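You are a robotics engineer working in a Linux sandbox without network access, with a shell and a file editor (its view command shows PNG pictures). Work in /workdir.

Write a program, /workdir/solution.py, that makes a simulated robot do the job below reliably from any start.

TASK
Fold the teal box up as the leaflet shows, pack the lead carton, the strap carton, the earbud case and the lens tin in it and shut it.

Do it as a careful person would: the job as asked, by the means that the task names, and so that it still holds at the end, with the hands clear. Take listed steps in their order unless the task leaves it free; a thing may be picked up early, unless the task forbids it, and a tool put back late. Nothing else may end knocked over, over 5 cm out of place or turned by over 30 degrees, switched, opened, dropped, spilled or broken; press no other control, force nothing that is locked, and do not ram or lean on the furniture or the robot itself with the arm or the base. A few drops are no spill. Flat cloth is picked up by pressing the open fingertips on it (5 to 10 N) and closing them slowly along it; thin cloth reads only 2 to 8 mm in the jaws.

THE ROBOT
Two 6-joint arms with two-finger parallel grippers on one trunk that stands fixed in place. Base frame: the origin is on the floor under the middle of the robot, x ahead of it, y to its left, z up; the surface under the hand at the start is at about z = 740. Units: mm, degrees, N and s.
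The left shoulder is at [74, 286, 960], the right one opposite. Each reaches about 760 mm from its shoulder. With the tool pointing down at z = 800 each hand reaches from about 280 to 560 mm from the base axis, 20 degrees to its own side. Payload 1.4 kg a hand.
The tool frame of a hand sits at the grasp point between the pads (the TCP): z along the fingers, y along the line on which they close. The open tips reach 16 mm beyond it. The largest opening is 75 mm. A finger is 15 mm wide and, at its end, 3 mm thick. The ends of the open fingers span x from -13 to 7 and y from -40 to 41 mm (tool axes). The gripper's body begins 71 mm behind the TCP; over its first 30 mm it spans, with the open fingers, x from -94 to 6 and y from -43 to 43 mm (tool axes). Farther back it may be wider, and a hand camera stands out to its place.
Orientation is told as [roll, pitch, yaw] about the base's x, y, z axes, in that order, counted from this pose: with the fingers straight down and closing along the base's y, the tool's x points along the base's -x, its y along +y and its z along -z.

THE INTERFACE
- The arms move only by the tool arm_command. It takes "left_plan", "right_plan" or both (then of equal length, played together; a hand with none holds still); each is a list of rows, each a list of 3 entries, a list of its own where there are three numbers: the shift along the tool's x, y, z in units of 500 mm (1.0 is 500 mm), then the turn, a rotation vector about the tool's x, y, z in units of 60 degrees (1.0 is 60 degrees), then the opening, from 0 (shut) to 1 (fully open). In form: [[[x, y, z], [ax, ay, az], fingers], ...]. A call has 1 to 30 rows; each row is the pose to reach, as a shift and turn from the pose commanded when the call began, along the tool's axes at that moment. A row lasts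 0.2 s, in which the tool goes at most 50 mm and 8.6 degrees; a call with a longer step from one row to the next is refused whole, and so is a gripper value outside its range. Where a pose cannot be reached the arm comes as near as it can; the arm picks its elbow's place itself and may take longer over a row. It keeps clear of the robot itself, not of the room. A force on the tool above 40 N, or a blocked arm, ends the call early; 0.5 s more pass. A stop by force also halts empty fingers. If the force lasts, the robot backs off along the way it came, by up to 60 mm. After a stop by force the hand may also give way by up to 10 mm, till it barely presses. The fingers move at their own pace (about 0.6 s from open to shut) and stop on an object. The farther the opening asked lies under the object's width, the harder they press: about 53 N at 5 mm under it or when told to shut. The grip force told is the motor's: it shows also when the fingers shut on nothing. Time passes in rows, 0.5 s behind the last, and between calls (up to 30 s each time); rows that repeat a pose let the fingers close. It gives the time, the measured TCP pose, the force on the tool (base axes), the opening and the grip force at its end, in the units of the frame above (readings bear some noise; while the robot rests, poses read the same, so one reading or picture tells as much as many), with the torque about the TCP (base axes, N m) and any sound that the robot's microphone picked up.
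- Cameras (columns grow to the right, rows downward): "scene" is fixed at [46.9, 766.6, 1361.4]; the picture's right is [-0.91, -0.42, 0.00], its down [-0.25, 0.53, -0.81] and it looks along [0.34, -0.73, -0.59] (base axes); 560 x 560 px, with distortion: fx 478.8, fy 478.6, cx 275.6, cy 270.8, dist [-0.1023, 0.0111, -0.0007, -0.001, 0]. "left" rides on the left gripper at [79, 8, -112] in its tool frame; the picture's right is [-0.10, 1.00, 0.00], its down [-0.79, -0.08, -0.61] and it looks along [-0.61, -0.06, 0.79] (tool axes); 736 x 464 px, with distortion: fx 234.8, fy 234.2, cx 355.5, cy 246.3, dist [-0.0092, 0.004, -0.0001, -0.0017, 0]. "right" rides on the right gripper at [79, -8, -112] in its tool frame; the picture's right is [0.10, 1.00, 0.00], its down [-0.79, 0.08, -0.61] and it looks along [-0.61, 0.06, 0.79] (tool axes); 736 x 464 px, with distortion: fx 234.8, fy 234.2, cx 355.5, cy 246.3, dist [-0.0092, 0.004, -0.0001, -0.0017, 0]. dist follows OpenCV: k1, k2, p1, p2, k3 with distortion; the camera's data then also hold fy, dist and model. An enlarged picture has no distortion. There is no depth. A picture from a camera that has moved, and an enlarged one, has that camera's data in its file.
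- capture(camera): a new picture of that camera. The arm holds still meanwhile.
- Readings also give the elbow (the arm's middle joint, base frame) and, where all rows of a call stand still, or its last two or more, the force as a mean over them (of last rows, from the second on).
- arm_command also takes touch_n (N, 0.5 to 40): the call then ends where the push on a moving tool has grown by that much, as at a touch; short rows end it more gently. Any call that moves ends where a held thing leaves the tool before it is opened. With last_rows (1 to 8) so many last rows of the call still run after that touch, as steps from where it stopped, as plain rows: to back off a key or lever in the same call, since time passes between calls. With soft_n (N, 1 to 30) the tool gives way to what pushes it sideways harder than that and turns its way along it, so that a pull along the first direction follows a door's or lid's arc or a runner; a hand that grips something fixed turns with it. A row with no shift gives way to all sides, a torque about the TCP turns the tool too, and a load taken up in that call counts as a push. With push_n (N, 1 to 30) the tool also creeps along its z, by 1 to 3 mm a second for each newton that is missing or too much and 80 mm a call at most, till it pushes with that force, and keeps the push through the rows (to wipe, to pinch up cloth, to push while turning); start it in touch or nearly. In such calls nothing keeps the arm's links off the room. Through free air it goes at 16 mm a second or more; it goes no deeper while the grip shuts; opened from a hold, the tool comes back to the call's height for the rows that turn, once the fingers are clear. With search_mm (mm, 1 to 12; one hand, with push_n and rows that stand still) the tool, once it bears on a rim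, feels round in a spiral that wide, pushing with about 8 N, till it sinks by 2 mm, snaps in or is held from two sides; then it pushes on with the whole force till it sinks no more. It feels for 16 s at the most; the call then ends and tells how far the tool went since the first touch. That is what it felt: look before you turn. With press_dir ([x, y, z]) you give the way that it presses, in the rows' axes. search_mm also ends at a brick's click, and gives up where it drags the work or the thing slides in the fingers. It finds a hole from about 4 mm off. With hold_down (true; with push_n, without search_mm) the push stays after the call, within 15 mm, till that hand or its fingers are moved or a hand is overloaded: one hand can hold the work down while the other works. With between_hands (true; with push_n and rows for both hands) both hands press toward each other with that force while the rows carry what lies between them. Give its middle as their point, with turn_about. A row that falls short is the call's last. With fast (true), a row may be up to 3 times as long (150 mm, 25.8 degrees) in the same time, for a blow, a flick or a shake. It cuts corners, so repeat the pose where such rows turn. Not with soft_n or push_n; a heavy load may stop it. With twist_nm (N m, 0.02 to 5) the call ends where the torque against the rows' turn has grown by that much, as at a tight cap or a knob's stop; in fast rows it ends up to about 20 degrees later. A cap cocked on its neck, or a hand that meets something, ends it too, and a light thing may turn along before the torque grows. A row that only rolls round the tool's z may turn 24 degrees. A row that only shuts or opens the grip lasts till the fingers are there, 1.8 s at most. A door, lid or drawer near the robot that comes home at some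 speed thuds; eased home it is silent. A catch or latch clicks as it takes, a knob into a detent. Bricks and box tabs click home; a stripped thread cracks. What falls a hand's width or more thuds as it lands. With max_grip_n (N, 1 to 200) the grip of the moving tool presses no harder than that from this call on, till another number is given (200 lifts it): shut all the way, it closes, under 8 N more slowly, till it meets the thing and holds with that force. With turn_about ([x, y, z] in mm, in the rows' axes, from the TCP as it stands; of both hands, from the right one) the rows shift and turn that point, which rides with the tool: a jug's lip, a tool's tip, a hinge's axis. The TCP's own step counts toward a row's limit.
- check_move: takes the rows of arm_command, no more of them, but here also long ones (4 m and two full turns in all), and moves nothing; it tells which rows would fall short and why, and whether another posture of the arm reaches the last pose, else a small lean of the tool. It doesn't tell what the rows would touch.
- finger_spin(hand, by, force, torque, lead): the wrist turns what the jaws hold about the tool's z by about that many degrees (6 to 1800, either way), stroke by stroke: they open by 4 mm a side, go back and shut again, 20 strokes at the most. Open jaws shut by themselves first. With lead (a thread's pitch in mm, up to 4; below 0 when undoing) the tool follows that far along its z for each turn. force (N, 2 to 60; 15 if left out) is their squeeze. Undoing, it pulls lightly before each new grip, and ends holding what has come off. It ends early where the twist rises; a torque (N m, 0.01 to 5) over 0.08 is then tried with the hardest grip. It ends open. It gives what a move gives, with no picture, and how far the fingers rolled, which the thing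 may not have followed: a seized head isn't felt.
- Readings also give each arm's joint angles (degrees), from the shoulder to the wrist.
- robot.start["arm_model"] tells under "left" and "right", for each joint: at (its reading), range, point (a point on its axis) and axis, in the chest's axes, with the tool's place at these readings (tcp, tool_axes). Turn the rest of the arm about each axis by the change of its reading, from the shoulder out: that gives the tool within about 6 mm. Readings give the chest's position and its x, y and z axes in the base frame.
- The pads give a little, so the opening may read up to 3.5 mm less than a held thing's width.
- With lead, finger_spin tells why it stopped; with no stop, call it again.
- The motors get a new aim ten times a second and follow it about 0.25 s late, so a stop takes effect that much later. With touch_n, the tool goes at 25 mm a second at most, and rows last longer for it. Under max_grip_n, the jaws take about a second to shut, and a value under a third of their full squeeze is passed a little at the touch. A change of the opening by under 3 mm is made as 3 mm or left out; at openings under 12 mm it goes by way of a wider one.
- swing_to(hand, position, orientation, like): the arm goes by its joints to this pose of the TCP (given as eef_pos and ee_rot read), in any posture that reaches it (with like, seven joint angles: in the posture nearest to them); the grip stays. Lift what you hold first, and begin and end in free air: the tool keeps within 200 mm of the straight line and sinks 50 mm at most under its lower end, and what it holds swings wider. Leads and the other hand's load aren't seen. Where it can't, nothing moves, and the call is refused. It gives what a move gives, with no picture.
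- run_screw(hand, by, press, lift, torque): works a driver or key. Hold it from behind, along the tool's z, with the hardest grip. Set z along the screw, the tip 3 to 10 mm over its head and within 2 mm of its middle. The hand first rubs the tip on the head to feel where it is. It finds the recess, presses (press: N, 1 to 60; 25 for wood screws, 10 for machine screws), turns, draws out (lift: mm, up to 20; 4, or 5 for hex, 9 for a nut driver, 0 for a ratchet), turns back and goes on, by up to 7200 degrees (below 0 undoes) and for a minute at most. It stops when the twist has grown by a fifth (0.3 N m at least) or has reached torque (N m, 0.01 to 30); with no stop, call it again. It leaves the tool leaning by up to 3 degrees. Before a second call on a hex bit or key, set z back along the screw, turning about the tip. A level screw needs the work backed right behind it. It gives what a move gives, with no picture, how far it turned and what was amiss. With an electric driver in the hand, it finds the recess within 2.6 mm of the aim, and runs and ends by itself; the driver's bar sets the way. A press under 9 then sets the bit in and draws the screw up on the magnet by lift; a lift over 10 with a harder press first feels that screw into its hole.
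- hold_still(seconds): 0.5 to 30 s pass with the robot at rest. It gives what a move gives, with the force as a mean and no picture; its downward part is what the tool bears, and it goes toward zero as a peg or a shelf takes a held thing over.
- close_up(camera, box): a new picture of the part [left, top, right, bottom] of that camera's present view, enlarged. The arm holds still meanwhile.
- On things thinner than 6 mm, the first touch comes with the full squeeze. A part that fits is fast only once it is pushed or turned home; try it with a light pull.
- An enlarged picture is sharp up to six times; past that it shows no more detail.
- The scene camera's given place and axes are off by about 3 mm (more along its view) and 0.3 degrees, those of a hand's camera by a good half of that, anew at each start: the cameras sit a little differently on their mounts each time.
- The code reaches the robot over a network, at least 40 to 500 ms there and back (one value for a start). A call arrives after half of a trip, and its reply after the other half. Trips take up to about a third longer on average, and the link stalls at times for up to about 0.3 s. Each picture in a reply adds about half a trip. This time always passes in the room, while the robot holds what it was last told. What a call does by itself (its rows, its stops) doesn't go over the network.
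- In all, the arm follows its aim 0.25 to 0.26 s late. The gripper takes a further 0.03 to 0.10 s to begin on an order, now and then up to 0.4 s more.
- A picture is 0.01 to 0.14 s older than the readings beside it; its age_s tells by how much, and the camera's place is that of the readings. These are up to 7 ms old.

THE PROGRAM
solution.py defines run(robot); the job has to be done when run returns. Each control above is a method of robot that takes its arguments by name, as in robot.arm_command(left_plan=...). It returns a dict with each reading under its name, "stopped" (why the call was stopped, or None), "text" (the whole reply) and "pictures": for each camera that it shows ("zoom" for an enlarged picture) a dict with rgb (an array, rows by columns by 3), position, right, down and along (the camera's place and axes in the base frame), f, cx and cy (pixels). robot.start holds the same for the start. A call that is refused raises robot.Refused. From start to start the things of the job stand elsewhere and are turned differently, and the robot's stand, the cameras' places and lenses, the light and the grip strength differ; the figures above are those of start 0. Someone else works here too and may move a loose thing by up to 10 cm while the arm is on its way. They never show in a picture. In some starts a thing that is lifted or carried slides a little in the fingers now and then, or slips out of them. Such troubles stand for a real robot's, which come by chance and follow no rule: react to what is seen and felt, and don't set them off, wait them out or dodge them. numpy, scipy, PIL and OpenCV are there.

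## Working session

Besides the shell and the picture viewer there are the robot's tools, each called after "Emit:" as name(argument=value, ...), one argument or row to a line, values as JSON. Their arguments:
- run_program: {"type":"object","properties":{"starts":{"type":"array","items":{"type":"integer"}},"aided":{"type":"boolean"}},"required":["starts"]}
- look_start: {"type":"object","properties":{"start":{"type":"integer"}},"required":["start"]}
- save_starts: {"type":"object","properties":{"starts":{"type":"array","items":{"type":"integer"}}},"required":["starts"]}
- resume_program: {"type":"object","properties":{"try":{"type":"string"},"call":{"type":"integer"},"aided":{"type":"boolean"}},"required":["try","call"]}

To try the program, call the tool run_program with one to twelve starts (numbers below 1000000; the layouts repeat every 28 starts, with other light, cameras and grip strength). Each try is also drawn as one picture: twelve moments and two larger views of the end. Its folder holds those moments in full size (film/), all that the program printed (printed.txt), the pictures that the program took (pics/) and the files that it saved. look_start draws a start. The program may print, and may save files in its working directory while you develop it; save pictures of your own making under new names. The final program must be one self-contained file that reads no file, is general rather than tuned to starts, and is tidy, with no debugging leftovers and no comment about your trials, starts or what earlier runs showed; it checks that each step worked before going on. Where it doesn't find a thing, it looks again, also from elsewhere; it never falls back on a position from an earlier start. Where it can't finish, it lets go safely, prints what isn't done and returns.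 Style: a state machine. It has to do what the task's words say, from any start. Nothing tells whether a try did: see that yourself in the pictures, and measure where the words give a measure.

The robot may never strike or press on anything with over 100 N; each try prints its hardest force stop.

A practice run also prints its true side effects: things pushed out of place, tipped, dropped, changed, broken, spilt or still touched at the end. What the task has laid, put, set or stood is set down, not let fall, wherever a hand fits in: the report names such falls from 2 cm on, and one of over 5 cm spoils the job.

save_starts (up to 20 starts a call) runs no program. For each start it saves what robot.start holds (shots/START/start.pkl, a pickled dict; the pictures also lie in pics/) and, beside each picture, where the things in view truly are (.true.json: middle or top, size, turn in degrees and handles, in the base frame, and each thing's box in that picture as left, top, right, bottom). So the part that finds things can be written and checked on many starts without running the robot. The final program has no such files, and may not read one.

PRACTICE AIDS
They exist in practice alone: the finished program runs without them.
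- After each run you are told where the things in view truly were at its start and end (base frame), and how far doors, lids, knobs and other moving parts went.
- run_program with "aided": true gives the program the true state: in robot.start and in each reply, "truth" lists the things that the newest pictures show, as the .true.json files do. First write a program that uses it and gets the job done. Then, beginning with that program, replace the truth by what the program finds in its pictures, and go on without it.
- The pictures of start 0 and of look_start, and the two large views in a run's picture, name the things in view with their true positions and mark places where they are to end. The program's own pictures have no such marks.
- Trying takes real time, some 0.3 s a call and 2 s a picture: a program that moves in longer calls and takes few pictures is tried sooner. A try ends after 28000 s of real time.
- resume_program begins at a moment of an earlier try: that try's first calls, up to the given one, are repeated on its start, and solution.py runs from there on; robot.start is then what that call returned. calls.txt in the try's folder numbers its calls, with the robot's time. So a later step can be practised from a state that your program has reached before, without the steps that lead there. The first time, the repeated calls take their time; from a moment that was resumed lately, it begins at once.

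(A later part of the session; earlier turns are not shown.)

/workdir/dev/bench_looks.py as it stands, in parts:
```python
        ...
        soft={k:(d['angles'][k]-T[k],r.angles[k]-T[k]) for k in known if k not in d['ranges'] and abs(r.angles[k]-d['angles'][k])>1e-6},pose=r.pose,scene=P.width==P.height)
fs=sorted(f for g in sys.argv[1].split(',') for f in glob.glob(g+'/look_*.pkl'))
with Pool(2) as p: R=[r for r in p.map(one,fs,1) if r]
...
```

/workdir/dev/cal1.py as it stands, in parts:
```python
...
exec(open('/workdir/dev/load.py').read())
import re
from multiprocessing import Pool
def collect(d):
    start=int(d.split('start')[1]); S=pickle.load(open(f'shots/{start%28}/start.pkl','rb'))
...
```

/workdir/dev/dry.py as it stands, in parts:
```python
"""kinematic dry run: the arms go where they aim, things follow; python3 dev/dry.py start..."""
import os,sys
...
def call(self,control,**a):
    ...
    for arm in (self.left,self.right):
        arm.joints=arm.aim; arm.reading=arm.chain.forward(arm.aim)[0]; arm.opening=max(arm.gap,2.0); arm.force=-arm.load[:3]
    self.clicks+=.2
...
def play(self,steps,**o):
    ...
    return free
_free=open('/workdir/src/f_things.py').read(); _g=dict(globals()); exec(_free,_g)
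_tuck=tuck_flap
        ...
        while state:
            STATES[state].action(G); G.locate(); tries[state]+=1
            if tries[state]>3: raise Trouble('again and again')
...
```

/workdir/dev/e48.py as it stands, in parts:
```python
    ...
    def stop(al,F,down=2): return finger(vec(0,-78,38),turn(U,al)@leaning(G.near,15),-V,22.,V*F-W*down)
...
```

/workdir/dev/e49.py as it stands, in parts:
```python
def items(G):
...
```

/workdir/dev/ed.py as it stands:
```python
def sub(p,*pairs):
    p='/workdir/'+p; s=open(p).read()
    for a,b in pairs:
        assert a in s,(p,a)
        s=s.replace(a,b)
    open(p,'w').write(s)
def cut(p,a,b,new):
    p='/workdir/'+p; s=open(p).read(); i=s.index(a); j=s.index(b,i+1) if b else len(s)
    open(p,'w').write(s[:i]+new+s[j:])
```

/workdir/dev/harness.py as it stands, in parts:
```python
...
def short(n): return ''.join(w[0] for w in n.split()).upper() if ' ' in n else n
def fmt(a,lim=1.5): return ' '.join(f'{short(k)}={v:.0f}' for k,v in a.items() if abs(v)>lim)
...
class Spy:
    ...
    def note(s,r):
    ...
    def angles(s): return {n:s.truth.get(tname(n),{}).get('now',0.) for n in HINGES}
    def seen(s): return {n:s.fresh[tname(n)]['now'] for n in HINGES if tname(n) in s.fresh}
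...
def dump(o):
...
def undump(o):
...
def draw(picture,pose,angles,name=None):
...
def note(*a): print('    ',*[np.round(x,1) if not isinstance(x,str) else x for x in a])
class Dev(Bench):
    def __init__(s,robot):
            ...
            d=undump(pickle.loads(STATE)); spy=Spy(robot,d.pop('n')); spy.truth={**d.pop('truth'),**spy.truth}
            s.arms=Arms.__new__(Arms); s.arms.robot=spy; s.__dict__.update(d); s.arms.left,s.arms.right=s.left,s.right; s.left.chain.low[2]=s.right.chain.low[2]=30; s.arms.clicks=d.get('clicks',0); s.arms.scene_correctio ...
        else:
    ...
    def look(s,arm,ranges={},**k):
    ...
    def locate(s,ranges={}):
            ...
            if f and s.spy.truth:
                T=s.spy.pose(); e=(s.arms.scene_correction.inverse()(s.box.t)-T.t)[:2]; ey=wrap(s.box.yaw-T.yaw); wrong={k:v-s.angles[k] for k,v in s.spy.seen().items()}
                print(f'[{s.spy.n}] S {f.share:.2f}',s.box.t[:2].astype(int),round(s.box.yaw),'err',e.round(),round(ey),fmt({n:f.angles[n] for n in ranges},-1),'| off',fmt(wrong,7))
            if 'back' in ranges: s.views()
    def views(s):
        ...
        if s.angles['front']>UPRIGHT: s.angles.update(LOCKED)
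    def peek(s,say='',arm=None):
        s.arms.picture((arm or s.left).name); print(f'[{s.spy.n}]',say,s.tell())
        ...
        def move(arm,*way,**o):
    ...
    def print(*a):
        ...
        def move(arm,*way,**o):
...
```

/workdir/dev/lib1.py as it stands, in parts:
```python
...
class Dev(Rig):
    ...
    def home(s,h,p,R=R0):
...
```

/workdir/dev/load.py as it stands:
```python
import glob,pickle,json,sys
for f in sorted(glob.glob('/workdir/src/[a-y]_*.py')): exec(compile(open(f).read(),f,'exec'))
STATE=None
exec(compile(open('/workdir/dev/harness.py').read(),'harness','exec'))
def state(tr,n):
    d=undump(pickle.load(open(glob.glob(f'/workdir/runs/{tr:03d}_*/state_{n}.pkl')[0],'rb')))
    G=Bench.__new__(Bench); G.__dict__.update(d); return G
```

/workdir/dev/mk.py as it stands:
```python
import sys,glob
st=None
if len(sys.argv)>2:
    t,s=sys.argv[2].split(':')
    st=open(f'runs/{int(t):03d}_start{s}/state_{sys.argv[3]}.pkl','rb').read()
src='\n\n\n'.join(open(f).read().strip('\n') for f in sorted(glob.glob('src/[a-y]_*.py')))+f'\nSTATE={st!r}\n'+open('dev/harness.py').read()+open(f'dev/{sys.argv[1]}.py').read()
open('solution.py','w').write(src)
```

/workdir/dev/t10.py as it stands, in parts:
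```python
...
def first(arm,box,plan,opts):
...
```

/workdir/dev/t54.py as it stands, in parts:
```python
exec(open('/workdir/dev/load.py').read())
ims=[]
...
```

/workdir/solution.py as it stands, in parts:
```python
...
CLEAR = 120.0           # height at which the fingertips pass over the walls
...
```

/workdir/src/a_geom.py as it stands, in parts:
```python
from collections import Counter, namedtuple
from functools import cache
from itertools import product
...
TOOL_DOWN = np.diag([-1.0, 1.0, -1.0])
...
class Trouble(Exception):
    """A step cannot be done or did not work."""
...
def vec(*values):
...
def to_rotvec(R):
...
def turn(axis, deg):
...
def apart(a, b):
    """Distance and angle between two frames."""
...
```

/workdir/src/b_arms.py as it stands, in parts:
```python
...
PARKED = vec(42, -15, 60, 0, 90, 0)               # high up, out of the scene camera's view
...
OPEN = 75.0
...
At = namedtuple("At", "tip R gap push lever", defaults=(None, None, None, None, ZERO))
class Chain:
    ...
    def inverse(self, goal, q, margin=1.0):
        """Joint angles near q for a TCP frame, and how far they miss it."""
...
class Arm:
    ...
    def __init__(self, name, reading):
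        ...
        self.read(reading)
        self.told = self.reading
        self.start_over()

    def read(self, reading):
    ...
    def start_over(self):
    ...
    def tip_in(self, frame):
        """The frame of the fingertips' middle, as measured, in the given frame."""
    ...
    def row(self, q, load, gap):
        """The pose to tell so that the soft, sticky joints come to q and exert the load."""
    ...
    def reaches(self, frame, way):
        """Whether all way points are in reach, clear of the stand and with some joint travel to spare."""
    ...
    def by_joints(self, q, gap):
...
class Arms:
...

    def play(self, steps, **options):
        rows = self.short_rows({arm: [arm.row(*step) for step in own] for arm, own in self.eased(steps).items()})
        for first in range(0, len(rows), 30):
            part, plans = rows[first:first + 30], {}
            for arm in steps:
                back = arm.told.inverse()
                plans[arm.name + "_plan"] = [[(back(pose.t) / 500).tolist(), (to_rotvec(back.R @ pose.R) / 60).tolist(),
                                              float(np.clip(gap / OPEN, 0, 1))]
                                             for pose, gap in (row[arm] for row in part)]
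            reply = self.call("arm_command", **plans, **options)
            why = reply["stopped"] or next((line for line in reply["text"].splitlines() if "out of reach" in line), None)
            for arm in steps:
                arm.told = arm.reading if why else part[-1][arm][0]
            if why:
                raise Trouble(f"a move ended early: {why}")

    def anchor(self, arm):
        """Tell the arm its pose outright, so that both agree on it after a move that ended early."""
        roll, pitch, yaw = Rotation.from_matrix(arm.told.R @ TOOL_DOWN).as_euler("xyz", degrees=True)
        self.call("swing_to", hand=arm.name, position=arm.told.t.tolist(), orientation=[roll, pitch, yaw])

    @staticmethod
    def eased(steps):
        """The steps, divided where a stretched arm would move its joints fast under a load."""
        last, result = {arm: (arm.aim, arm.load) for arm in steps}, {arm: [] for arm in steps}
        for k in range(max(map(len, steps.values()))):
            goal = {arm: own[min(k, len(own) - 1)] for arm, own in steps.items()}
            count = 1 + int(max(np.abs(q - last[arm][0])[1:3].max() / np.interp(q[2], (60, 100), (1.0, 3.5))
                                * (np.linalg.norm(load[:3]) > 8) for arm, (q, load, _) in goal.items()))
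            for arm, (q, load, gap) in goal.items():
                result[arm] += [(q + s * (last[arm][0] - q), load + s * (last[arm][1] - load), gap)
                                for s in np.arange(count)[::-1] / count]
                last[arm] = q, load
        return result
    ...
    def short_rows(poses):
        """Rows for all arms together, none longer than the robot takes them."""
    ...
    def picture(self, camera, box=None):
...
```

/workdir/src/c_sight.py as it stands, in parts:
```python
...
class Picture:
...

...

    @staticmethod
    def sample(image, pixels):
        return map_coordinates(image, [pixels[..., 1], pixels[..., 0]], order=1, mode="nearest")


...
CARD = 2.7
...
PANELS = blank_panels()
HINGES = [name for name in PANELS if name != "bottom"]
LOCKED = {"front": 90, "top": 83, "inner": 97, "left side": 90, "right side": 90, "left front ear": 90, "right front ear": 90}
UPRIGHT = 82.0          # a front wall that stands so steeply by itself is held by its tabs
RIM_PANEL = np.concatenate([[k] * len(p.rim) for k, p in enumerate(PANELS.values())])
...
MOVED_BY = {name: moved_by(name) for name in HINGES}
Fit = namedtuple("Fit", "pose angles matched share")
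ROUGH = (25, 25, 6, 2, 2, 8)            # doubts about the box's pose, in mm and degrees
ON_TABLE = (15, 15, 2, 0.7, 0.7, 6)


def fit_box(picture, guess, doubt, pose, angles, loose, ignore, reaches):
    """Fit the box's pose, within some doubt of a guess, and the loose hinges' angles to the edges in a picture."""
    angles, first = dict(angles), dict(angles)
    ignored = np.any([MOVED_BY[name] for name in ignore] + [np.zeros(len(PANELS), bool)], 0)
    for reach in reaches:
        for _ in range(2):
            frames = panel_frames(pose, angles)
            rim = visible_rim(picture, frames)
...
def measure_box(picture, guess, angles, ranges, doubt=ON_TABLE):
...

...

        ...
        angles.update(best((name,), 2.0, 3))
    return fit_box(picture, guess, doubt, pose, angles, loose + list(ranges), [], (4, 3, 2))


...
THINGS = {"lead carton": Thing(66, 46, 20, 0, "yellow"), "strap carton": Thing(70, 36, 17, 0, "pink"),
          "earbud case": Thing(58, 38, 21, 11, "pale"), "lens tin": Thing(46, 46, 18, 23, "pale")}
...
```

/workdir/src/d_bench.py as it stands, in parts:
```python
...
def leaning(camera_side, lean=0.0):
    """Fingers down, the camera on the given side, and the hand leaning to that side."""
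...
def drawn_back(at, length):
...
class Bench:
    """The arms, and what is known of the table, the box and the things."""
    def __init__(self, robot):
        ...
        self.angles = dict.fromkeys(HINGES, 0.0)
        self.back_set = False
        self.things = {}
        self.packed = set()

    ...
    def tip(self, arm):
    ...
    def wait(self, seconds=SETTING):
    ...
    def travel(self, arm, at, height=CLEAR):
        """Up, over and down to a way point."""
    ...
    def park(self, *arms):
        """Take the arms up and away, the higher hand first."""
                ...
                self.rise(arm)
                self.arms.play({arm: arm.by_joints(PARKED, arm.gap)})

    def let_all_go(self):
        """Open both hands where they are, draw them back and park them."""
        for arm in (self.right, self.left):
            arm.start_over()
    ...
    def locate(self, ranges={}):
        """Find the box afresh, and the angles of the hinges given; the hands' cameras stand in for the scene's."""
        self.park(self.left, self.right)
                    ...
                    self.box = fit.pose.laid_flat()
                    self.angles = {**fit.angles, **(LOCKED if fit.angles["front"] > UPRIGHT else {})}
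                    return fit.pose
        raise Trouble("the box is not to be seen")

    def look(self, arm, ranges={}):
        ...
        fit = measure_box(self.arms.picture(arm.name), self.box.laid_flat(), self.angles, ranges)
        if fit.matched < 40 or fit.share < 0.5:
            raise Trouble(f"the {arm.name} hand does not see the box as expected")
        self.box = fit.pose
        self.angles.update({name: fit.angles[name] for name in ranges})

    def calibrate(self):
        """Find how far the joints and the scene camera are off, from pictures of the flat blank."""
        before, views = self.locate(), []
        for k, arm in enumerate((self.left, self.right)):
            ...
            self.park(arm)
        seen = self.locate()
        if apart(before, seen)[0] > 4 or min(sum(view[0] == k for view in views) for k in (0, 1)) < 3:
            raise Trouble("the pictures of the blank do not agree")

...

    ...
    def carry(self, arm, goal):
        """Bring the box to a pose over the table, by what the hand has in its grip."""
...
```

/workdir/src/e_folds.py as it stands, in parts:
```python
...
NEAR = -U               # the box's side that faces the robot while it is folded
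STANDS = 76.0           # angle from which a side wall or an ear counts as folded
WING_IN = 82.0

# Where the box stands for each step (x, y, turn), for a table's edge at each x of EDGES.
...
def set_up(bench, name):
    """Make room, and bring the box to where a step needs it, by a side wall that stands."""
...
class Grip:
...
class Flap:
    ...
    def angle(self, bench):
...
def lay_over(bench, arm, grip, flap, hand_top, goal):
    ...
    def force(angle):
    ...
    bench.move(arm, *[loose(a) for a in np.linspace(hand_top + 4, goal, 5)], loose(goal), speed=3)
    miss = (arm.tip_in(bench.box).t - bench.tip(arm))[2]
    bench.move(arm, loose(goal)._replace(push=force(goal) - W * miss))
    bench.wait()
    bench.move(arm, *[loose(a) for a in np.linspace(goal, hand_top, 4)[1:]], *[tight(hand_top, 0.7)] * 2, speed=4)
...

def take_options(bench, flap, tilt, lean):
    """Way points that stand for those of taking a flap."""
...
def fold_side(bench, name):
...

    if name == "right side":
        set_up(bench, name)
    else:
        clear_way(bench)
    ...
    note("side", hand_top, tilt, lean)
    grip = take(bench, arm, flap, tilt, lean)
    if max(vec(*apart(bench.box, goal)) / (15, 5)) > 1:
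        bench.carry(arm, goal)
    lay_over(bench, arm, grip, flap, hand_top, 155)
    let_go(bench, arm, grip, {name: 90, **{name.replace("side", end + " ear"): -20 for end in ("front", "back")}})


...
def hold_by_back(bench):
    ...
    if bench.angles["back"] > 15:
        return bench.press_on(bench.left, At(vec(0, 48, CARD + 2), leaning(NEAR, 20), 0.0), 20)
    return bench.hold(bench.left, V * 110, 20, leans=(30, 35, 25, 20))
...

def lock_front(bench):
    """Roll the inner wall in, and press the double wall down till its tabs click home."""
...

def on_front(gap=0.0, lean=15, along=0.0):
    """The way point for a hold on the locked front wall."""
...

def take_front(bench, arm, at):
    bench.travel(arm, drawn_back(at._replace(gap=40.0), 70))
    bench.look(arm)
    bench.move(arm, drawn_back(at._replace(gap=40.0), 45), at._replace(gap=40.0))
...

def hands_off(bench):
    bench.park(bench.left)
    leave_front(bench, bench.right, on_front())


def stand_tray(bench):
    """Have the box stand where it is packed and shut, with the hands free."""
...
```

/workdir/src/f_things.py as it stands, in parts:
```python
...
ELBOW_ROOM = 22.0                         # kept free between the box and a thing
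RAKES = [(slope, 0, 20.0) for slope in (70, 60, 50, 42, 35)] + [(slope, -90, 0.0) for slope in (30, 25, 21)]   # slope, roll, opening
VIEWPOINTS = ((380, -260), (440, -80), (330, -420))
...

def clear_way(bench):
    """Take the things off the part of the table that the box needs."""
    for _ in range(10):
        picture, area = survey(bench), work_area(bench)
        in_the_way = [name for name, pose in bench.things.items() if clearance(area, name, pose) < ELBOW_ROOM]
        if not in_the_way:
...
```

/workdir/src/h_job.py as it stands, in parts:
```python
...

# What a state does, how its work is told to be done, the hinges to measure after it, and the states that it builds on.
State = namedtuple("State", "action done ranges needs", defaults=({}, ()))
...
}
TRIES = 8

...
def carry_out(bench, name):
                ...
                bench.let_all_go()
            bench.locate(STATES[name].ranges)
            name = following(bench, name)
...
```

```bash
cd /workdir && cp -r src tmp/src_109 && grep -h "pinched" runs/109_*/dev.txt | awk '{printf "%s ",$2}'; echo; python3 - <<'E'
exec(open('/workdir/dev/ed.py').read())
sub('src/a_geom.py',("from collections import Counter, namedtuple\n","import re\nfrom collections import Counter, namedtuple\n"))
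sub('src/b_arms.py',("        self.told = self.reading\n        self.start_over()","        self.told, self.astray = self.reading, False\n        self.start_over()"))
cut('src/b_arms.py',"    def play(self, steps","    @staticmethod\n    def eased",'''    def play(self, steps, **options):
        """Send the steps; that card slips from between open fingers is no reason to stop."""
        rows = self.short_rows({arm: [arm.row(*step) for step in own] for arm, own in self.eased(steps).items()})
        for _ in range(len(rows) // 30 + 4):
            part, plans = rows[:30], {}
            for arm in steps:
                back = arm.told.inverse()
                plans[arm.name + "_plan"] = [[(back(pose.t) / 500).tolist(), (to_rotvec(back.R @ pose.R) / 60).tolist(),
                                              float(np.clip(gap / OPEN, 0, 1))]
                                             for pose, gap in (row[arm] for row in part)]
            reply = self.call("arm_command", **plans, **options)
            why = reply["stopped"] or next((line for line in reply["text"].splitlines() if "out of reach" in line), None)
            for arm in steps:
                arm.told = arm.reading if why else part[-1][arm][0]
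                arm.astray |= bool(why)
            slip = re.search(r"row (\\d+) \\((\\w+) hand\\): the held thing left", why or "")
            if slip and getattr(self, slip[2]).opening > 6 and getattr(self, slip[2]).gap > 6:
                rows = self.short_rows({arm: [row[arm] for row in rows[min(int(slip[1]), len(part)) - 1:]] for arm in steps})
            elif why:
                break
            else:
                rows = rows[30:]
            if not rows:
                return
        raise Trouble(f"a move ended early: {why}")

    def anchor(self, arm):
        """Tell the arm its pose outright, so that both agree on it after a move that ended early."""
        roll, pitch, yaw = Rotation.from_matrix(arm.told.R @ TOOL_DOWN).as_euler("xyz", degrees=True)
        arm.astray = False
        self.call("swing_to", hand=arm.name, position=arm.told.t.tolist(), orientation=[roll, pitch, yaw])

''')
sub('src/d_bench.py',
("        self.back_set = False\n","        self.back_set = False\n        self.pinches = 0            # holds on the front wall since it was last pressed home\n"),
("""                self.arms.play({arm: arm.by_joints(PARKED, arm.gap)})

""","""                self.arms.play({arm: arm.by_joints(PARKED, arm.gap)})
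            if arm.astray:
                self.arms.anchor(arm)

"""),
('''Find the box afresh, and the angles of the hinges given; the hands' cameras stand in for the scene's.''','''Find the box afresh, the hinges given being anywhere in their ranges; the hands' cameras stand in for the scene's.'''),
("""                    self.angles = {**fit.angles, **(LOCKED if fit.angles["front"] > UPRIGHT else {})}
                    return fit.pose
""","""                    return fit
"""),
("""        if fit.matched < 40 or fit.share < 0.5:
            raise Trouble(f"the {arm.name} hand does not see the box as expected")
        self.box = fit.pose
        self.angles.update({name: fit.angles[name] for name in ranges})
""","""        if not fit.good:
            raise Trouble(f"the {arm.name} hand does not see the box as expected")
        self.box = fit.pose
        self.angles.update({name: fit.angles[name] for name in ranges})

    def examine(self, ranges, views):
        \"\"\"Find the box, and measure its hinges from one of the views; failing that, the first measure has to do.\"\"\"
        fit = self.locate(ranges)
        for at, arm in [(at, arm) for at in views for arm in (self.right, self.left) if arm.reaches(self.box, [at])][:2]:
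            self.travel(arm, at, 150)
            close = measure_box(self.arms.picture(arm.name), self.box, self.angles, ranges)
            self.park(arm)
            if close.good:
                fit = close
                break
        self.angles = {**fit.angles, **(LOCKED if fit.angles["front"] > UPRIGHT else {})}
"""),
("before, views = self.locate(), []","before, views = self.locate().pose, []"),
("seen = self.locate()\n","seen = self.locate().pose\n"),
)
sub('src/c_sight.py',
('Fit = namedtuple("Fit", "pose angles matched share")\n',''),
("ON_TABLE = (15, 15, 2, 0.7, 0.7, 6)\n",'''ON_TABLE = (15, 15, 2, 0.7, 0.7, 6)


class Fit(namedtuple("Fit", "pose angles matched share")):
    """The box as a picture shows it, with the number and the share of rim points that bear it out."""

    @property
    def good(self):
        return self.matched >= 40 and self.share >= 0.5
'''),
("UPRIGHT = 82.0 ","UPRIGHT = 74.0 "))
sub('src/f_things.py',("(70, 60, 50, 42, 35)] + [(slope, -90, 0.0) for slope in (30, 25, 21)]","(70, 60, 52)] + [(slope, -90, 0.0) for slope in (29, 25, 21)]"))

sub('src/e_folds.py',
("""    miss = (arm.tip_in(bench.box).t - bench.tip(arm))[2]
    bench.move(arm, loose(goal)._replace(push=force(goal) - W * miss))
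""",""),
("""    if name == "right side":
        set_up(bench, name)
""","""    if name == "right side" or flap.angle(bench) > STANDS - 6:
        set_up(bench, name)
"""),
("""    grip = take(bench, arm, flap, tilt, lean)
    if max(vec(*apart(bench.box, goal)) / (15, 5)) > 1:
        bench.carry(arm, goal)
    lay_over(bench, arm, grip, flap, hand_top, 155)
    let_go(bench, arm, grip, {name: 90, **{name.replace("side", end + " ear"): -20 for end in ("front", "back")}})
""","""    if flap.angle(bench) > 62:
        grip = Grip(bench, name, flap.edge - flap.out * 10, flap.out, V, lean)
        grasp(bench, arm, grip, {name: max(flap.angle(bench), 80)})
        bench.angles[name] = max(flap.angle(bench), 80)
    else:
        grip = take(bench, arm, flap, tilt, lean)
    if max(vec(*apart(bench.box, goal)) / (15, 5)) > 1:
        bench.carry(arm, goal)
    farthest = 155
    for last_round in (False, False, True):
        lay_over(bench, arm, grip, flap, hand_top, farthest)
        let_go(bench, arm, grip, {name: 88, **dict.fromkeys(ears_of(name), -20)})
        bench.look(arm, {name: (60, 104), **dict.fromkeys(ears_of(name), (-60, 10))})
        if last_round or bench.angles[name] > 83:
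            return
        farthest += min(88 - bench.angles[name], 10)
        close_on(bench, arm, grip, {})
"""),
("""def take_options(""","""def ears_of(side):
    return [name for name in HINGES if PANELS[name].parent == side]


def take_options("""),
("At(vec(0, 48, CARD + 2), leaning(NEAR, 20), 0.0), 20)","At(vec(0, 50, CARD + 2), turn(U, -15) @ leaning(NEAR, 12), 0.0), 20)"),
("""def take_front(bench, arm, at):
""","""def take_front(bench, arm, at):
    bench.pinches += 1
"""),
("""    clear_way(bench)
    take_front(bench, arm, on_front())
""","""    clear_way(bench)
    if bench.pinches > 4:
        press_front(bench)
    take_front(bench, arm, on_front())
"""),
("""        hands_off(bench)
        bench.locate()
""","""        hands_off(bench)
        bench.locate()
    if bench.pinches > 1:
        press_front(bench)
        bench.park(bench.right)
"""))
cut('src/e_folds.py',"def lock_front(bench):","def on_front(",'''def astride_wall(height, gap, push=0.0, v=-73.4):
    """The way point for the fingers on both sides of the double wall; at its lowest the gripper's body bears on it."""
    R = leaning(NEAR, -25)
    return At(NEAR * 65 + vec(0, v, height), R, gap, -W * push, R @ vec(-85, 0, -87) * (height < 20))


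def come_astride(bench):
    bench.travel(bench.right, astride_wall(90, 32.0))
    bench.look(bench.right)
    bench.move(bench.right, astride_wall(26, 32.0), speed=10)


def press_home(bench):
    """Press the double wall all the way down, with the fingers off it, and come away."""
    bench.move(bench.right, At(gap=17.0), At(), astride_wall(15, 17.0, 24), speed=3)
    bench.wait(3)
    bench.move(bench.right, astride_wall(22, 17.0), At(gap=26.0), At(), astride_wall(90, 26.0))
    bench.pinches = 0


def press_front(bench):
    """Each hold on the locked wall works it up a little; this undoes that."""
    come_astride(bench)
    press_home(bench)


def lock_front(bench):
    """Roll the inner wall in, and press the double wall down till its tabs click home."""
    arm = bench.right
    set_up(bench, "front")
    hold_by_back(bench)
    if bench.angles["front"] < UPRIGHT:
        bench.arms.clicks = 0
        roll_over(bench, arm, NEAR * 65)
        bench.angles.update(front=55, top=20, inner=80)
        bench.move(arm, astride_wall(26, 30.0, 5, v=-66), speed=4)
    else:
        come_astride(bench)
    bench.move(arm, *[astride_wall(26, 0.0)] * 5, speed=4)
    note("pinched", arm.opening, bench.arms.clicks)
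    if not 5 < arm.opening < 14:
        raise Trouble("the inner wall has not come in over the ears")
    bench.wait(3)
    bench.move(arm, *[At(gap=13.0)] * 3)
    for push in (14, 20, 24, 27, 27, 27):
        if bench.arms.clicks < 2:
            bench.move(arm, *[astride_wall(15, 13.0, push)] * 4, speed=3)
            bench.move(arm, *[At(gap=0.0)] * 5, *[At(gap=13.0)] * 5)
            note("press", push, arm.tip_in(bench.box).t, arm.force, arm.opening, bench.arms.clicks)
    press_home(bench)
    if bench.arms.clicks:
        bench.angles.update(LOCKED)


''')
cut('src/h_job.py',"# What a state does","TRIES = 8",'''def pointing_at(spot, leans, distance):
    """Views of a spot on the box, the best first."""
    return [drawn_back(At(spot, leaning(side, lean), 0.0), distance) for side in (NEAR, V, -NEAR, -V) for lean in leans]


def from_above(name):
    spot = PANELS[name].hinge
    return pointing_at(vec(np.sign(spot[0]) * 85, spot[1], 30), (5, 0, 15, 25, -10), 130)


AT_FRONT = pointing_at(vec(24, -70, 30), (38, 30, 22), 150)
AT_LID = pointing_at(vec(24, -10, 30), (38, 30, 22), 165)
AT_BOX = pointing_at(vec(10, -40, 30), (30, 22), 200)

# What a state does, how its work is told to be done, the hinges to measure after it and from where,
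# and the states that it builds on.
State = namedtuple("State", "action done ranges views needs", defaults=({}, (), ()))
LID = {"front": (44, 94), "back": (10, 70), "lid": (-4, 20)}
TRAY = ["lock the front wall", "raise the back wall"]


def beyond(name, angle):
    return lambda bench: bench.angles[name] > angle


def side_state(name):
    return State(lambda bench: fold_side(bench, name), beyond(name, STANDS),
                 {name: (0, 120), **dict.fromkeys(ears_of(name), (-80, 15))}, from_above(name))


def ear_state(name):
    return State(lambda bench: fold_ear(bench, name), beyond(name, STANDS - 4), {name: (-80, 120)}, from_above(name))


def wing_state(name):
    return State(lambda bench: fold_wing(bench, name), beyond(name, STANDS), {**LID, name: (-10, 110)}, AT_LID, TRAY)


STATES = {
    "find the box": State(look_round, lambda bench: bench.edge is not None),
    "turn the box round": State(turn_round, lambda bench: not turning(bench), {"right side": (0, 100)}, from_above("right side")),
    "fold the near side wall": side_state("left side"),
    "fold the far side wall": side_state("right side"),
    "turn the near back ear in": ear_state("left back ear"),
    "turn the far back ear in": ear_state("right back ear"),
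    "turn the near front ear in": ear_state("left front ear"),
    "turn the far front ear in": ear_state("right front ear"),
    "fold the front wall": State(raise_front, beyond("front", 27), {"front": (0, 70), "inner": (-10, 70)}, AT_FRONT),
    "lock the front wall": State(lock_front, lambda bench: bench.angles["front"] > UPRIGHT and bench.arms.clicks >= 2,
                                 {"front": (20, 94), "inner": (0, 140)}, AT_FRONT),
    "crease the back wall": State(crease_back, beyond("back", 20), {**LID, "back": (0, 60)}, AT_LID, TRAY[:1]),
    "raise the back wall": State(raise_back, lambda bench: bench.back_set and bench.angles["back"] > 25, LID, AT_LID,
                                 [TRAY[0], "crease the back wall"]),
    "fold the near wing": wing_state("left wing"),
    "fold the far wing": wing_state("right wing"),
    "fold the flap": State(fold_flap, beyond("flap", 38), {**LID, "flap": (-10, 90)}, AT_LID, TRAY),
    "pack the things": State(pack, lambda bench: len(bench.packed) == len(THINGS)),
    "shut the lid": State(shut, lambda bench: bench.angles["back"] + bench.angles["lid"] > 174,
                          {"back": (10, 92), "lid": (-10, 100), "flap": (10, 90)}, AT_BOX, TRAY[:1]),
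}
''')
sub('src/h_job.py',("bench.locate(STATES[name].ranges)","bench.examine(STATES[name].ranges, STATES[name].views)"))
sub('src/e_folds.py',("WING_IN = 82.0\n","WING_IN = 82.0          # the same for a wing\n"))

# harness: no more truth overwrite; print the close measure against the truth
cut('dev/harness.py',"            if 'back' in ranges: s.views()","    def peek(",'''    def examine(s,ranges,views):
        global measure_box
        real=measure_box
        def spy(P,*a):
            f=real(P,*a)
            if P.width>700 and P.height<500:
                draw(P,f.pose,f.angles,f'fit_{s.spy.n:03d}.jpg')
                pickle.dump(dump(dict(data=P.data,camera=P.camera,pose=a[0],angles=a[1],ranges=a[2],truth=s.spy.angles(),fresh=s.spy.seen())),open(f'view_{s.spy.n:03d}.pkl','wb'))
                T=s.spy.angles(); print(f'[{s.spy.n}] V {f.matched} {f.share:.2f}',' '.join(f"{short(n)}={f.angles[n]:.0f}/{T[n]:.0f}{'' if n in s.spy.seen() else '?'}" for n in list(ranges)+['top']*('front' in ranges)),'| off',fmt({k:v-f.angles[k] for k,v in s.spy.seen().items() if k not in ranges},6))
            return f
        measure_box=spy
        try: return Bench.examine(s,ranges,views)
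        finally: measure_box=real
''')
sub('dev/harness.py',("wrong={k:v-s.angles[k] for k,v in s.spy.seen().items()}","wrong={k:v-f.angles[k] for k,v in s.spy.seen().items() if k in ranges}"),
("s.__dict__.setdefault('things',{});","s.__dict__.setdefault('pinches',0); s.left.__dict__.setdefault('astray',False); s.right.__dict__.setdefault('astray',False); s.__dict__.setdefault('things',{});"))
sub('dev/dry.py',("STATES[state].action(G); G.locate();","STATES[state].action(G); G.locate(); look_from(G,state);"),
("ims=[]\n",'''def look_from(G,state):
    if STATES[state].views:
        c=[(k,arm) for k,at in enumerate(STATES[state].views) for arm in (G.right,G.left) if arm.reaches(G.box,[at])]
        if not c: LOG.append('NOVIEW '+state); return
        if c[0][0]: LOG.append(f'{short(state)[-4:]}:{c[0][0]}{c[0][1].name[0]}')
        G.travel(c[0][1],STATES[state].views[c[0][0]],150); G.park(c[0][1])
    if '-p' in sys.argv: G.pinches*=9
ims=[]
'''))
E
grep -n "short" dev/t31.py dev/harness.py | head -3; time sh dev/dryall.sh | cut -c1-220
```

```text
8.2 0.0 8.3 0.0 19.2 25.2 8.1 8.1 8.3 10.4 0.0 21.3 8.0 
dev/harness.py:5:def short(n): return ''.join(w[0] for w in n.split()).upper() if ' ' in n else n
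dev/harness.py:6:def fmt(a,lim=1.5): return ' '.join(f'{short(k)}={v:.0f}' for k,v in a.items() if abs(v)>lim)
dev/harness.py:93:                T=s.spy.angles(); print(f'[{s.spy.n}] V {f.matched} {f.share:.2f}',' '.join(f"{short(n)}={f.angles[n]:.0f}/{T[n]:.0f}{'' if n in s.spy.seen() else '?'}" for n in list(ranges)+['top']*('front' in ranges)),'| off',fmt({k:v-f.angles[k] for k,v in s.spy.seen().items() if k not in ranges},6))
0 edge 250 FAIL lock the front wall the inner wall has not come in over the ears [] stra10 lead10 NFEI:1r FTFW:1r
1 edge 244 FAIL lock the front wall the inner wall has not come in over the ears [] stra10 lens10 NFEI:1r FTFW:1r
2 edge 265 FAIL lock the front wall the inner wall has not come in over the ears [] earb10 lens20 RAKE-lead0(52, 0, 20.0)[-168.  -65.] lead10 NFEI:1r FTFW:1r
3 edge 247 FAIL lock the front wall the inner wall has not come in over the ears [] lead10 stra10 earb10 NFEI:1r FTFW:1r
4 edge 291 FAIL lock the front wall the inner wall has not come in over the ears [] earb10 lead10 stra20 RAKE-lens0(52, 0, 20.0)[-140.  -54.] lens10 FTFW:1r
5 edge 246 FAIL lock the front wall the inner wall has not come in over the ears [] stra10 earb20 lens28 NFEI:1r FTFW:1r
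6 edge 353 FAIL lock the front wall the inner wall has not come in over the ears [] stra10 TFSW:2l FFEI:2r
7 edge 248 FAIL lock the front wall the inner wall has not come in over the ears [] stra10 lens10 earb10 NFEI:1r FTFW:1r
8 edge 300 FAIL lock the front wall the inner wall has not come in over the ears [] earb10 stra10 RAKE-lead0(60, 0, 20.0)[-127.  -47.] lead10 FTFW:1r
9 edge 297 FAIL lock the front wall the inner wall has not come in over the ears [] stra10 FTFW:1r
10 edge 302 FAIL lock the front wall the inner wall has not come in over the ears [] lead10 RAKE-earb0(60, 0, 20.0)[-134.  -17.] earb10 FTFW:1r
11 edge 294 FAIL lock the front wall the inner wall has not come in over the ears [] stra10 earb20 lens20 FTFW:1r
12 edge 256 FAIL lock the front wall the inner wall has not come in over the ears [] lens10 stra10 lead10 earb10 NFEI:1r FTFW:1r
13 edge 247 FAIL lock the front wall the inner wall has not come in over the ears [] earb10 lead10 stra10 lens28 NFEI:1r FTFW:1r
14 edge 351 FAIL lock the front wall the inner wall has not come in over the ears [] lead10 lens0 TFSW:2l FFEI:2r
15 edge 307 FAIL lock the front wall the inner wall has not come in over the ears [] lead10 stra10 lens0 RAKE-earb0(29, -90, 0.0)[-187.  -56.] RAKE-earb0(60, 0, 20.0)[-114.  -37.] earb20 FTFW:1r
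16 edge 243 FAIL lock the front wall the inner wall has not come in over the ears [] lens10 lead10 earb10 RAKE-stra0(29, -90, 0.0)[-123. -170.] RAKE-stra0(60, 0, 20.0)[-112.  -43.] stra10 NFEI:1r FTFW:1r
17 edge 296 FAIL lock the front wall the inner wall has not come in over the ears [] lead10 stra10 earb28 FTFW:1r
18 edge 154 FAIL lock the front wall the inner wall has not come in over the ears [] NFEI:1r FTFW:1r
19 edge 281 FAIL lock the front wall the inner wall has not come in over the ears [] lead10 lens20 RAKE-stra0(60, 0, 20.0)[-149.   16.] stra10 RAKE-earb0(52, 0, 20.0)[-135.  -65.] earb10 FTFW:1r
20 edge 204 FAIL lock the front wall the inner wall has not come in over the ears [] lens10 stra10 lead10 earb-20 NFEI:1r FTFW:1r
21 edge 196 FAIL lock the front wall the inner wall has not come in over the ears [] stra10 lens10 earb10 NFEI:1r FTFW:1r
22 edge 247 FAIL lock the front wall the inner wall has not come in over the ears [] lead10 lens10 stra28 earb28 NFEI:1r FTFW:1r
23 edge 278 FAIL lock the front wall the inner wall has not come in over the ears [] FTFW:1r
24 edge 156 FAIL lock the front wall the inner wall has not come in over the ears [] lens10 lead10 stra10 RAKE-earb0(60, 0, 20.0)[-94. -47.] earb10 NFEI:1r FTFW:1r
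25 edge 346 FAIL lock the front wall the inner wall has not come in over the ears [] TFSW:2l FFEI:2r
26 edge 191 FAIL lock the front wall the inner wall has not come in over the ears [] stra10 lens10 NFEI:1r FTFW:1r
27 edge 248 FAIL lock the front wall the inner wall has not come in over the ears [] stra10 lens0 NFEI:1r FTFW:1r
real	2m38.506s
user	5m0.075s
sys	0m3.282s
```

```bash
cd /workdir && cat > dev/t57.py <<'E'
exec(open('/workdir/dev/load.py').read())
import sys,re,os
for d in sorted(glob.glob(f'runs/{sys.argv[1]}_start*')):
    L=open(d+'/dev.txt').read().splitlines()
    for i,l in enumerate(L):
        if l.startswith('== lock'):
            n=int(re.search(r'\[(\d+)',l)[1]); j=next((k for k in range(i+1,len(L)) if L[k].startswith('==')),len(L)); m=int(re.search(r'\[(\d+)',L[j])[1]) if j<len(L) else 9999
            fs=[f for f in sorted(glob.glob(d+'/look_*.pkl')) if n<int(f.split('_')[-1][:-4])<=m]
            out=' '.join(x.strip()[:34] for x in L[i:j] if 'pinched' in x or 'Trouble' in x).replace("Trouble in 'lock the front wall':",'T')
            p=undump(pickle.load(open(fs[-2 if len(fs)>1 else 0],'rb'))); q=undump(pickle.load(open(fs[-1],'rb')))
            ks=['left side','right side','left front ear','right front ear','front','top','inner']
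            print(d[9:].ljust(8),n,' '.join(f"{short(k)}={p['truth'][k]:.0f}{'' if k in p['fresh'] else '?'}" for k in ks),'bel',*[round(p['angles'][k]) for k in ks[-3:]],'->',*[round(q['truth'][k]) for k in ks[-3:]],out)
E
python3 dev/t57.py 108; python3 dev/t57.py 109
```

```text
start0   424 LS=89? RS=80? LFE=88 RFE=77? front=42 top=5 inner=34 bel 40 7 35 -> 90 79 100 pinched 18.6
start13  430 LS=86? RS=80? LFE=88 RFE=78? front=47 top=5 inner=34 bel 43 8 34 -> 90 86 93 pinched 18.8
start18  393 LS=87? RS=83? LFE=88 RFE=81? front=48 top=7 inner=31 bel 42 6 39 -> 90 82 97 pinched 17.3
start21  508 LS=88? RS=82? LFE=88 RFE=79? front=42 top=4 inner=35 bel 39 8 34 -> 90 85 94 pinched 18.3
start4   553 LS=77? RS=82? LFE=88 RFE=78? front=43 top=9 inner=31 bel 40 7 36 -> 52 17 74 pinched 20.3 T 
start4   597 LS=87 RS=87? LFE=88 RFE=85? front=52 top=17 inner=74 bel 41 19 84 -> 90 84 95 pinched 8.3
start6   430 LS=82? RS=79? LFE=88 RFE=77? front=46 top=4 inner=34 bel 60 8 -4 -> 46 4 34 T 
start6   451 LS=82? RS=79? LFE=88 RFE=77? front=46 top=4 inner=34 bel 54 8 12 -> 90 85 94 pinched 18.6
start19  507 LS=87? RS=81? LFE=88 RFE=81? front=40 top=10 inner=32 bel 37 8 35 -> 53 10 57 T 
start19  547 LS=87? RS=83? LFE=88 RFE=82? front=51 top=10 inner=57 bel 42 20 57 -> 53 11 64 T 
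start19  572 LS=87? RS=84? LFE=88 RFE=83? front=51 top=11 inner=64 bel 43 20 62 -> 90 79 100 pinched 8.2
start19  721 LS=89 RS=88 LFE=88 RFE=85? front=49 top=45? inner=72 bel 50 43 73 -> 49 45 72 T 
start19  793 LS=89 RS=88 LFE=88 RFE=85? front=49 top=45 inner=72 bel 50 43 73 -> 51 46 70 pinched 0.0 T 
start19  822 LS=91 RS=88 LFE=88 RFE=86? front=51 top=46? inner=70 bel 53 20 95 -> 51 46 70 T 
start19  840 LS=90 RS=88 LFE=88 RFE=86? front=51 top=46? inner=70 bel 54 20 94 -> 51 46 70 T 
start19  858 LS=90 RS=88 LFE=88 RFE=86? front=51 top=46? inner=70 bel 54 20 94 -> 51 46 70 T 
start21  421 LS=86? RS=83? LFE=88 RFE=79? front=41 top=6 inner=34 bel 39 8 32 -> 55 8 63 T 
start21  447 LS=86? RS=84? LFE=88 RFE=83? front=51 top=8 inner=63 bel 45 20 58 -> 90 80 99 pinched 8.3
start21  758 LS=90 RS=88 LFE=88 RFE=84 front=41 top=46 inner=72 bel 42 46 72 -> 52 46 68 pinched 0.0 T 
start21  809 LS=90 RS=90 LFE=88 RFE=87? front=52 top=46? inner=68 bel 55 20 94 -> 52 46 68 T 
start21  827 LS=90 RS=90 LFE=88 RFE=87? front=52 top=46? inner=68 bel 56 21 91 -> 52 46 68 T 
start21  845 LS=90 RS=89 LFE=88 RFE=87 front=52 top=46? inner=68 bel 64 21 82 -> 52 46 68 T 
start21  866 LS=90 RS=89 LFE=88 RFE=87? front=52 top=46? inner=68 bel 53 21 94 -> 52 46 68 T 
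start21  884 LS=90 RS=89 LFE=88 RFE=87? front=52 top=46? inner=68 bel 53 21 94 -> 52 46 68 T 
start24  513 LS=88? RS=80? LFE=88 RFE=79? front=50 top=2 inner=32 bel 48 8 28 -> 90 81 98 pinched 19.2
start24  699 LS=89 RS=87 LFE=88 RFE=85? front=52 top=45 inner=72 bel 52 45 72 -> 52 19 74 pinched 25.2 T 
start24  774 LS=90 RS=87 LFE=88 RFE=85? front=52? top=19? inner=74 bel 53 20 141 -> 52 19 74 T 
start24  796 LS=90 RS=87 LFE=88 RFE=85? front=52 top=19? inner=74 bel 54 19 141 -> 51 19 74 T 
start24  819 LS=90 RS=87 LFE=88 RFE=85? front=51? top=19? inner=74 bel 54 18 140 -> 51 19 74 T 
start24  842 LS=90 RS=87 LFE=88 RFE=85? front=51 top=19? inner=74 bel 55 17 140 -> 51 19 74 T 
start24  864 LS=90 RS=87 LFE=88 RFE=85? front=51? top=19? inner=74 bel 55 16 140 -> 51 19 74 T 
start24  886 LS=90 RS=87 LFE=88 RFE=85? front=51? top=19? inner=74 bel 57 15 140 -> 51 19 74 T 
start31  571 LS=90? RS=86? LFE=88 RFE=83? front=48 top=4 inner=34 bel 46 8 32 -> 90 80 99 pinched 8.1
start39  455 LS=87? RS=86? LFE=88 RFE=87? front=40 top=4 inner=37 bel 39 8 34 -> 90 82 98 pinched 8.1
start42  441 LS=87? RS=86 LFE=88 RFE=84? front=45 top=5? inner=33 bel 45 7 31 -> 90 5 96 pinched 8.3
start43  485 LS=85? RS=84? LFE=88 RFE=84? front=47 top=6 inner=33 bel 45 7 33 -> 90 81 98 pinched 10.4
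start50  497 LS=74? RS=80? LFE=74 RFE=79? front=50 top=5 inner=32 bel 47 7 33 -> 60 12 39 pinched 0.0 T 
start50  531 LS=79? RS=79? LFE=79 RFE=79? front=52 top=11 inner=39 bel 47 19 37 -> 60 20 73 pinched 21.3 T 
start50  584 LS=90 RS=87? LFE=86 RFE=84? front=42 top=19 inner=73 bel 44 20 71 -> 90 83 97 pinched 8.0
```

```bash
cd /workdir && python3 - <<'E'
exec(open('/workdir/dev/ed.py').read())
sub('dev/dry.py',("arm.opening=max(arm.gap,2.0)","arm.opening=max(arm.gap,8.0 if state.startswith('lock') else 2.0)"))
sub('src/e_folds.py',("bench.angles[name] > 83:","bench.angles[name] > 84.5:"),("min(88 - bench.angles[name], 10)","min(90 - bench.angles[name], 11)"))
E
(python3 dev/dry.py -q -p -c 3 23 18 > tmp/d1.txt 2>&1 & python3 dev/dry.py -q -c 25 14 7 > tmp/d2.txt 2>&1; wait; cat tmp/d1.txt tmp/d2.txt | cut -c1-250)
```

```text
3 edge 247 FAIL fold the far wing the right hand cannot reach the place ['<lambda>', 'fold_wing', 'present', 'press_front', 'come_astride', 'travel', 'drawn_in'] lead10 stra10 earb10 NFEI:1r FTFW:1r LTFW:1r CTBW:1r
23 edge 278 FAIL fold the far wing the right hand cannot reach the place ['<lambda>', 'fold_wing', 'present', 'press_front', 'come_astride', 'travel', 'drawn_in'] FTFW:1r LTFW:1r CTBW:1r
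18 edge 154 FAIL fold the far wing the right hand cannot reach the place ['<lambda>', 'fold_wing', 'present', 'press_front', 'come_astride', 'travel', 'drawn_in'] NFEI:1r FTFW:1r LTFW:1r CTBW:1r
25 ok edge 346 -450 1455 TFSW:2l FFEI:2r CTBW:1r lead14 RAKE-stra0(29, -90, 0.0)[-220.  -45.] RAKE-stra0(52, 0, 20.0)[-132.  -27.] stra8 earb8 RAKE-lens0(52, 0, 20.0)[-179.   16.] lens14
14 ok edge 351 -450 1520 lead10 lens0 TFSW:2l FFEI:2r lead8 RAKE-stra0(52, 0, 20.0)[-150.    3.] stra8 RAKE-earb8(25, -90, 0.0)[-276.  -72.] RAKE-earb0(52, 0, 20.0)[-160.  -42.] earb8 lens14
7 ok edge 248 -441 1518 stra10 lens10 earb10 NFEI:1r FTFW:1r LTFW:1r CTBW:1r lead8 stra8 earb8 lens14
```

```bash
cd /workdir && python3 - <<'E'
exec(open('/workdir/dev/ed.py').read())
sub('src/e_folds.py',("    if bench.pinches > 4:\n","    if bench.pinches > 4 and arm.reaches(bench.box, [astride_wall(CLEAR, 0.0), astride_wall(15, 0.0, 24)]):\n"),("    if bench.pinches > 1:\n","    if bench.pinches:\n"))
E
(python3 dev/dry.py -q -p -c 3 23 > tmp/d1.txt 2>&1 & python3 dev/dry.py -q -c 18 16 > tmp/d2.txt 2>&1; wait; cat tmp/d1.txt tmp/d2.txt | cut -c1-250); python3 dev/mk.py full; python3 -c "import ast;ast.parse(open('solution.py').read())"
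```

```text
3 ok edge 247 -450 1516 lead10 stra10 earb10 NFEI:1r FTFW:1r LTFW:1r CTBW:1r lead8 stra8 earb8 RAKE-lens0(29, -90, 0.0)[-160. -217.] lens28 lens14
23 ok edge 278 -500 1443 FTFW:1r LTFW:1r CTBW:1r lead14 stra8 RAKE-earb0(29, -90, 0.0)[-188.  -93.] RAKE-earb0(60, 0, 20.0)[-116.  -31.] earb8 lens14
18 ok edge 154 -441 1387 NFEI:1r FTFW:1r LTFW:1r CTBW:1r lead8 stra8 earb14 lens14
16 ok edge 243 -450 1548 lens10 lead10 earb10 RAKE-stra0(29, -90, 0.0)[-123. -170.] RAKE-stra0(60, 0, 20.0)[-112.  -43.] stra10 NFEI:1r FTFW:1r LTFW:1r CTBW:1r lead8 stra8 earb8 lens14
```

```bash
cd /workdir && python3 - <<'E'
exec(open('/workdir/dev/ed.py').read())
sub('src/h_job.py',("len(bench.packed) == len(THINGS)),","len(bench.packed) == len(THINGS), LID, AT_LID, TRAY[:1]),"),
('''{"back": (10, 92), "lid": (-10, 100), "flap": (10, 90)}, AT_BOX, TRAY[:1]),''','''{"back": (10, 92), "lid": (-10, 100), "flap": (10, 90), "left wing": (40, 104), "right wing": (40, 104)},
                          AT_BOX, TRAY + ["fold the near wing", "fold the far wing", "fold the flap"]),'''))
E
python3 dev/mk.py full; python3 -c "import ast;ast.parse(open('solution.py').read())"; cp -r src tmp/src_118
```

```text
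(no output)
```

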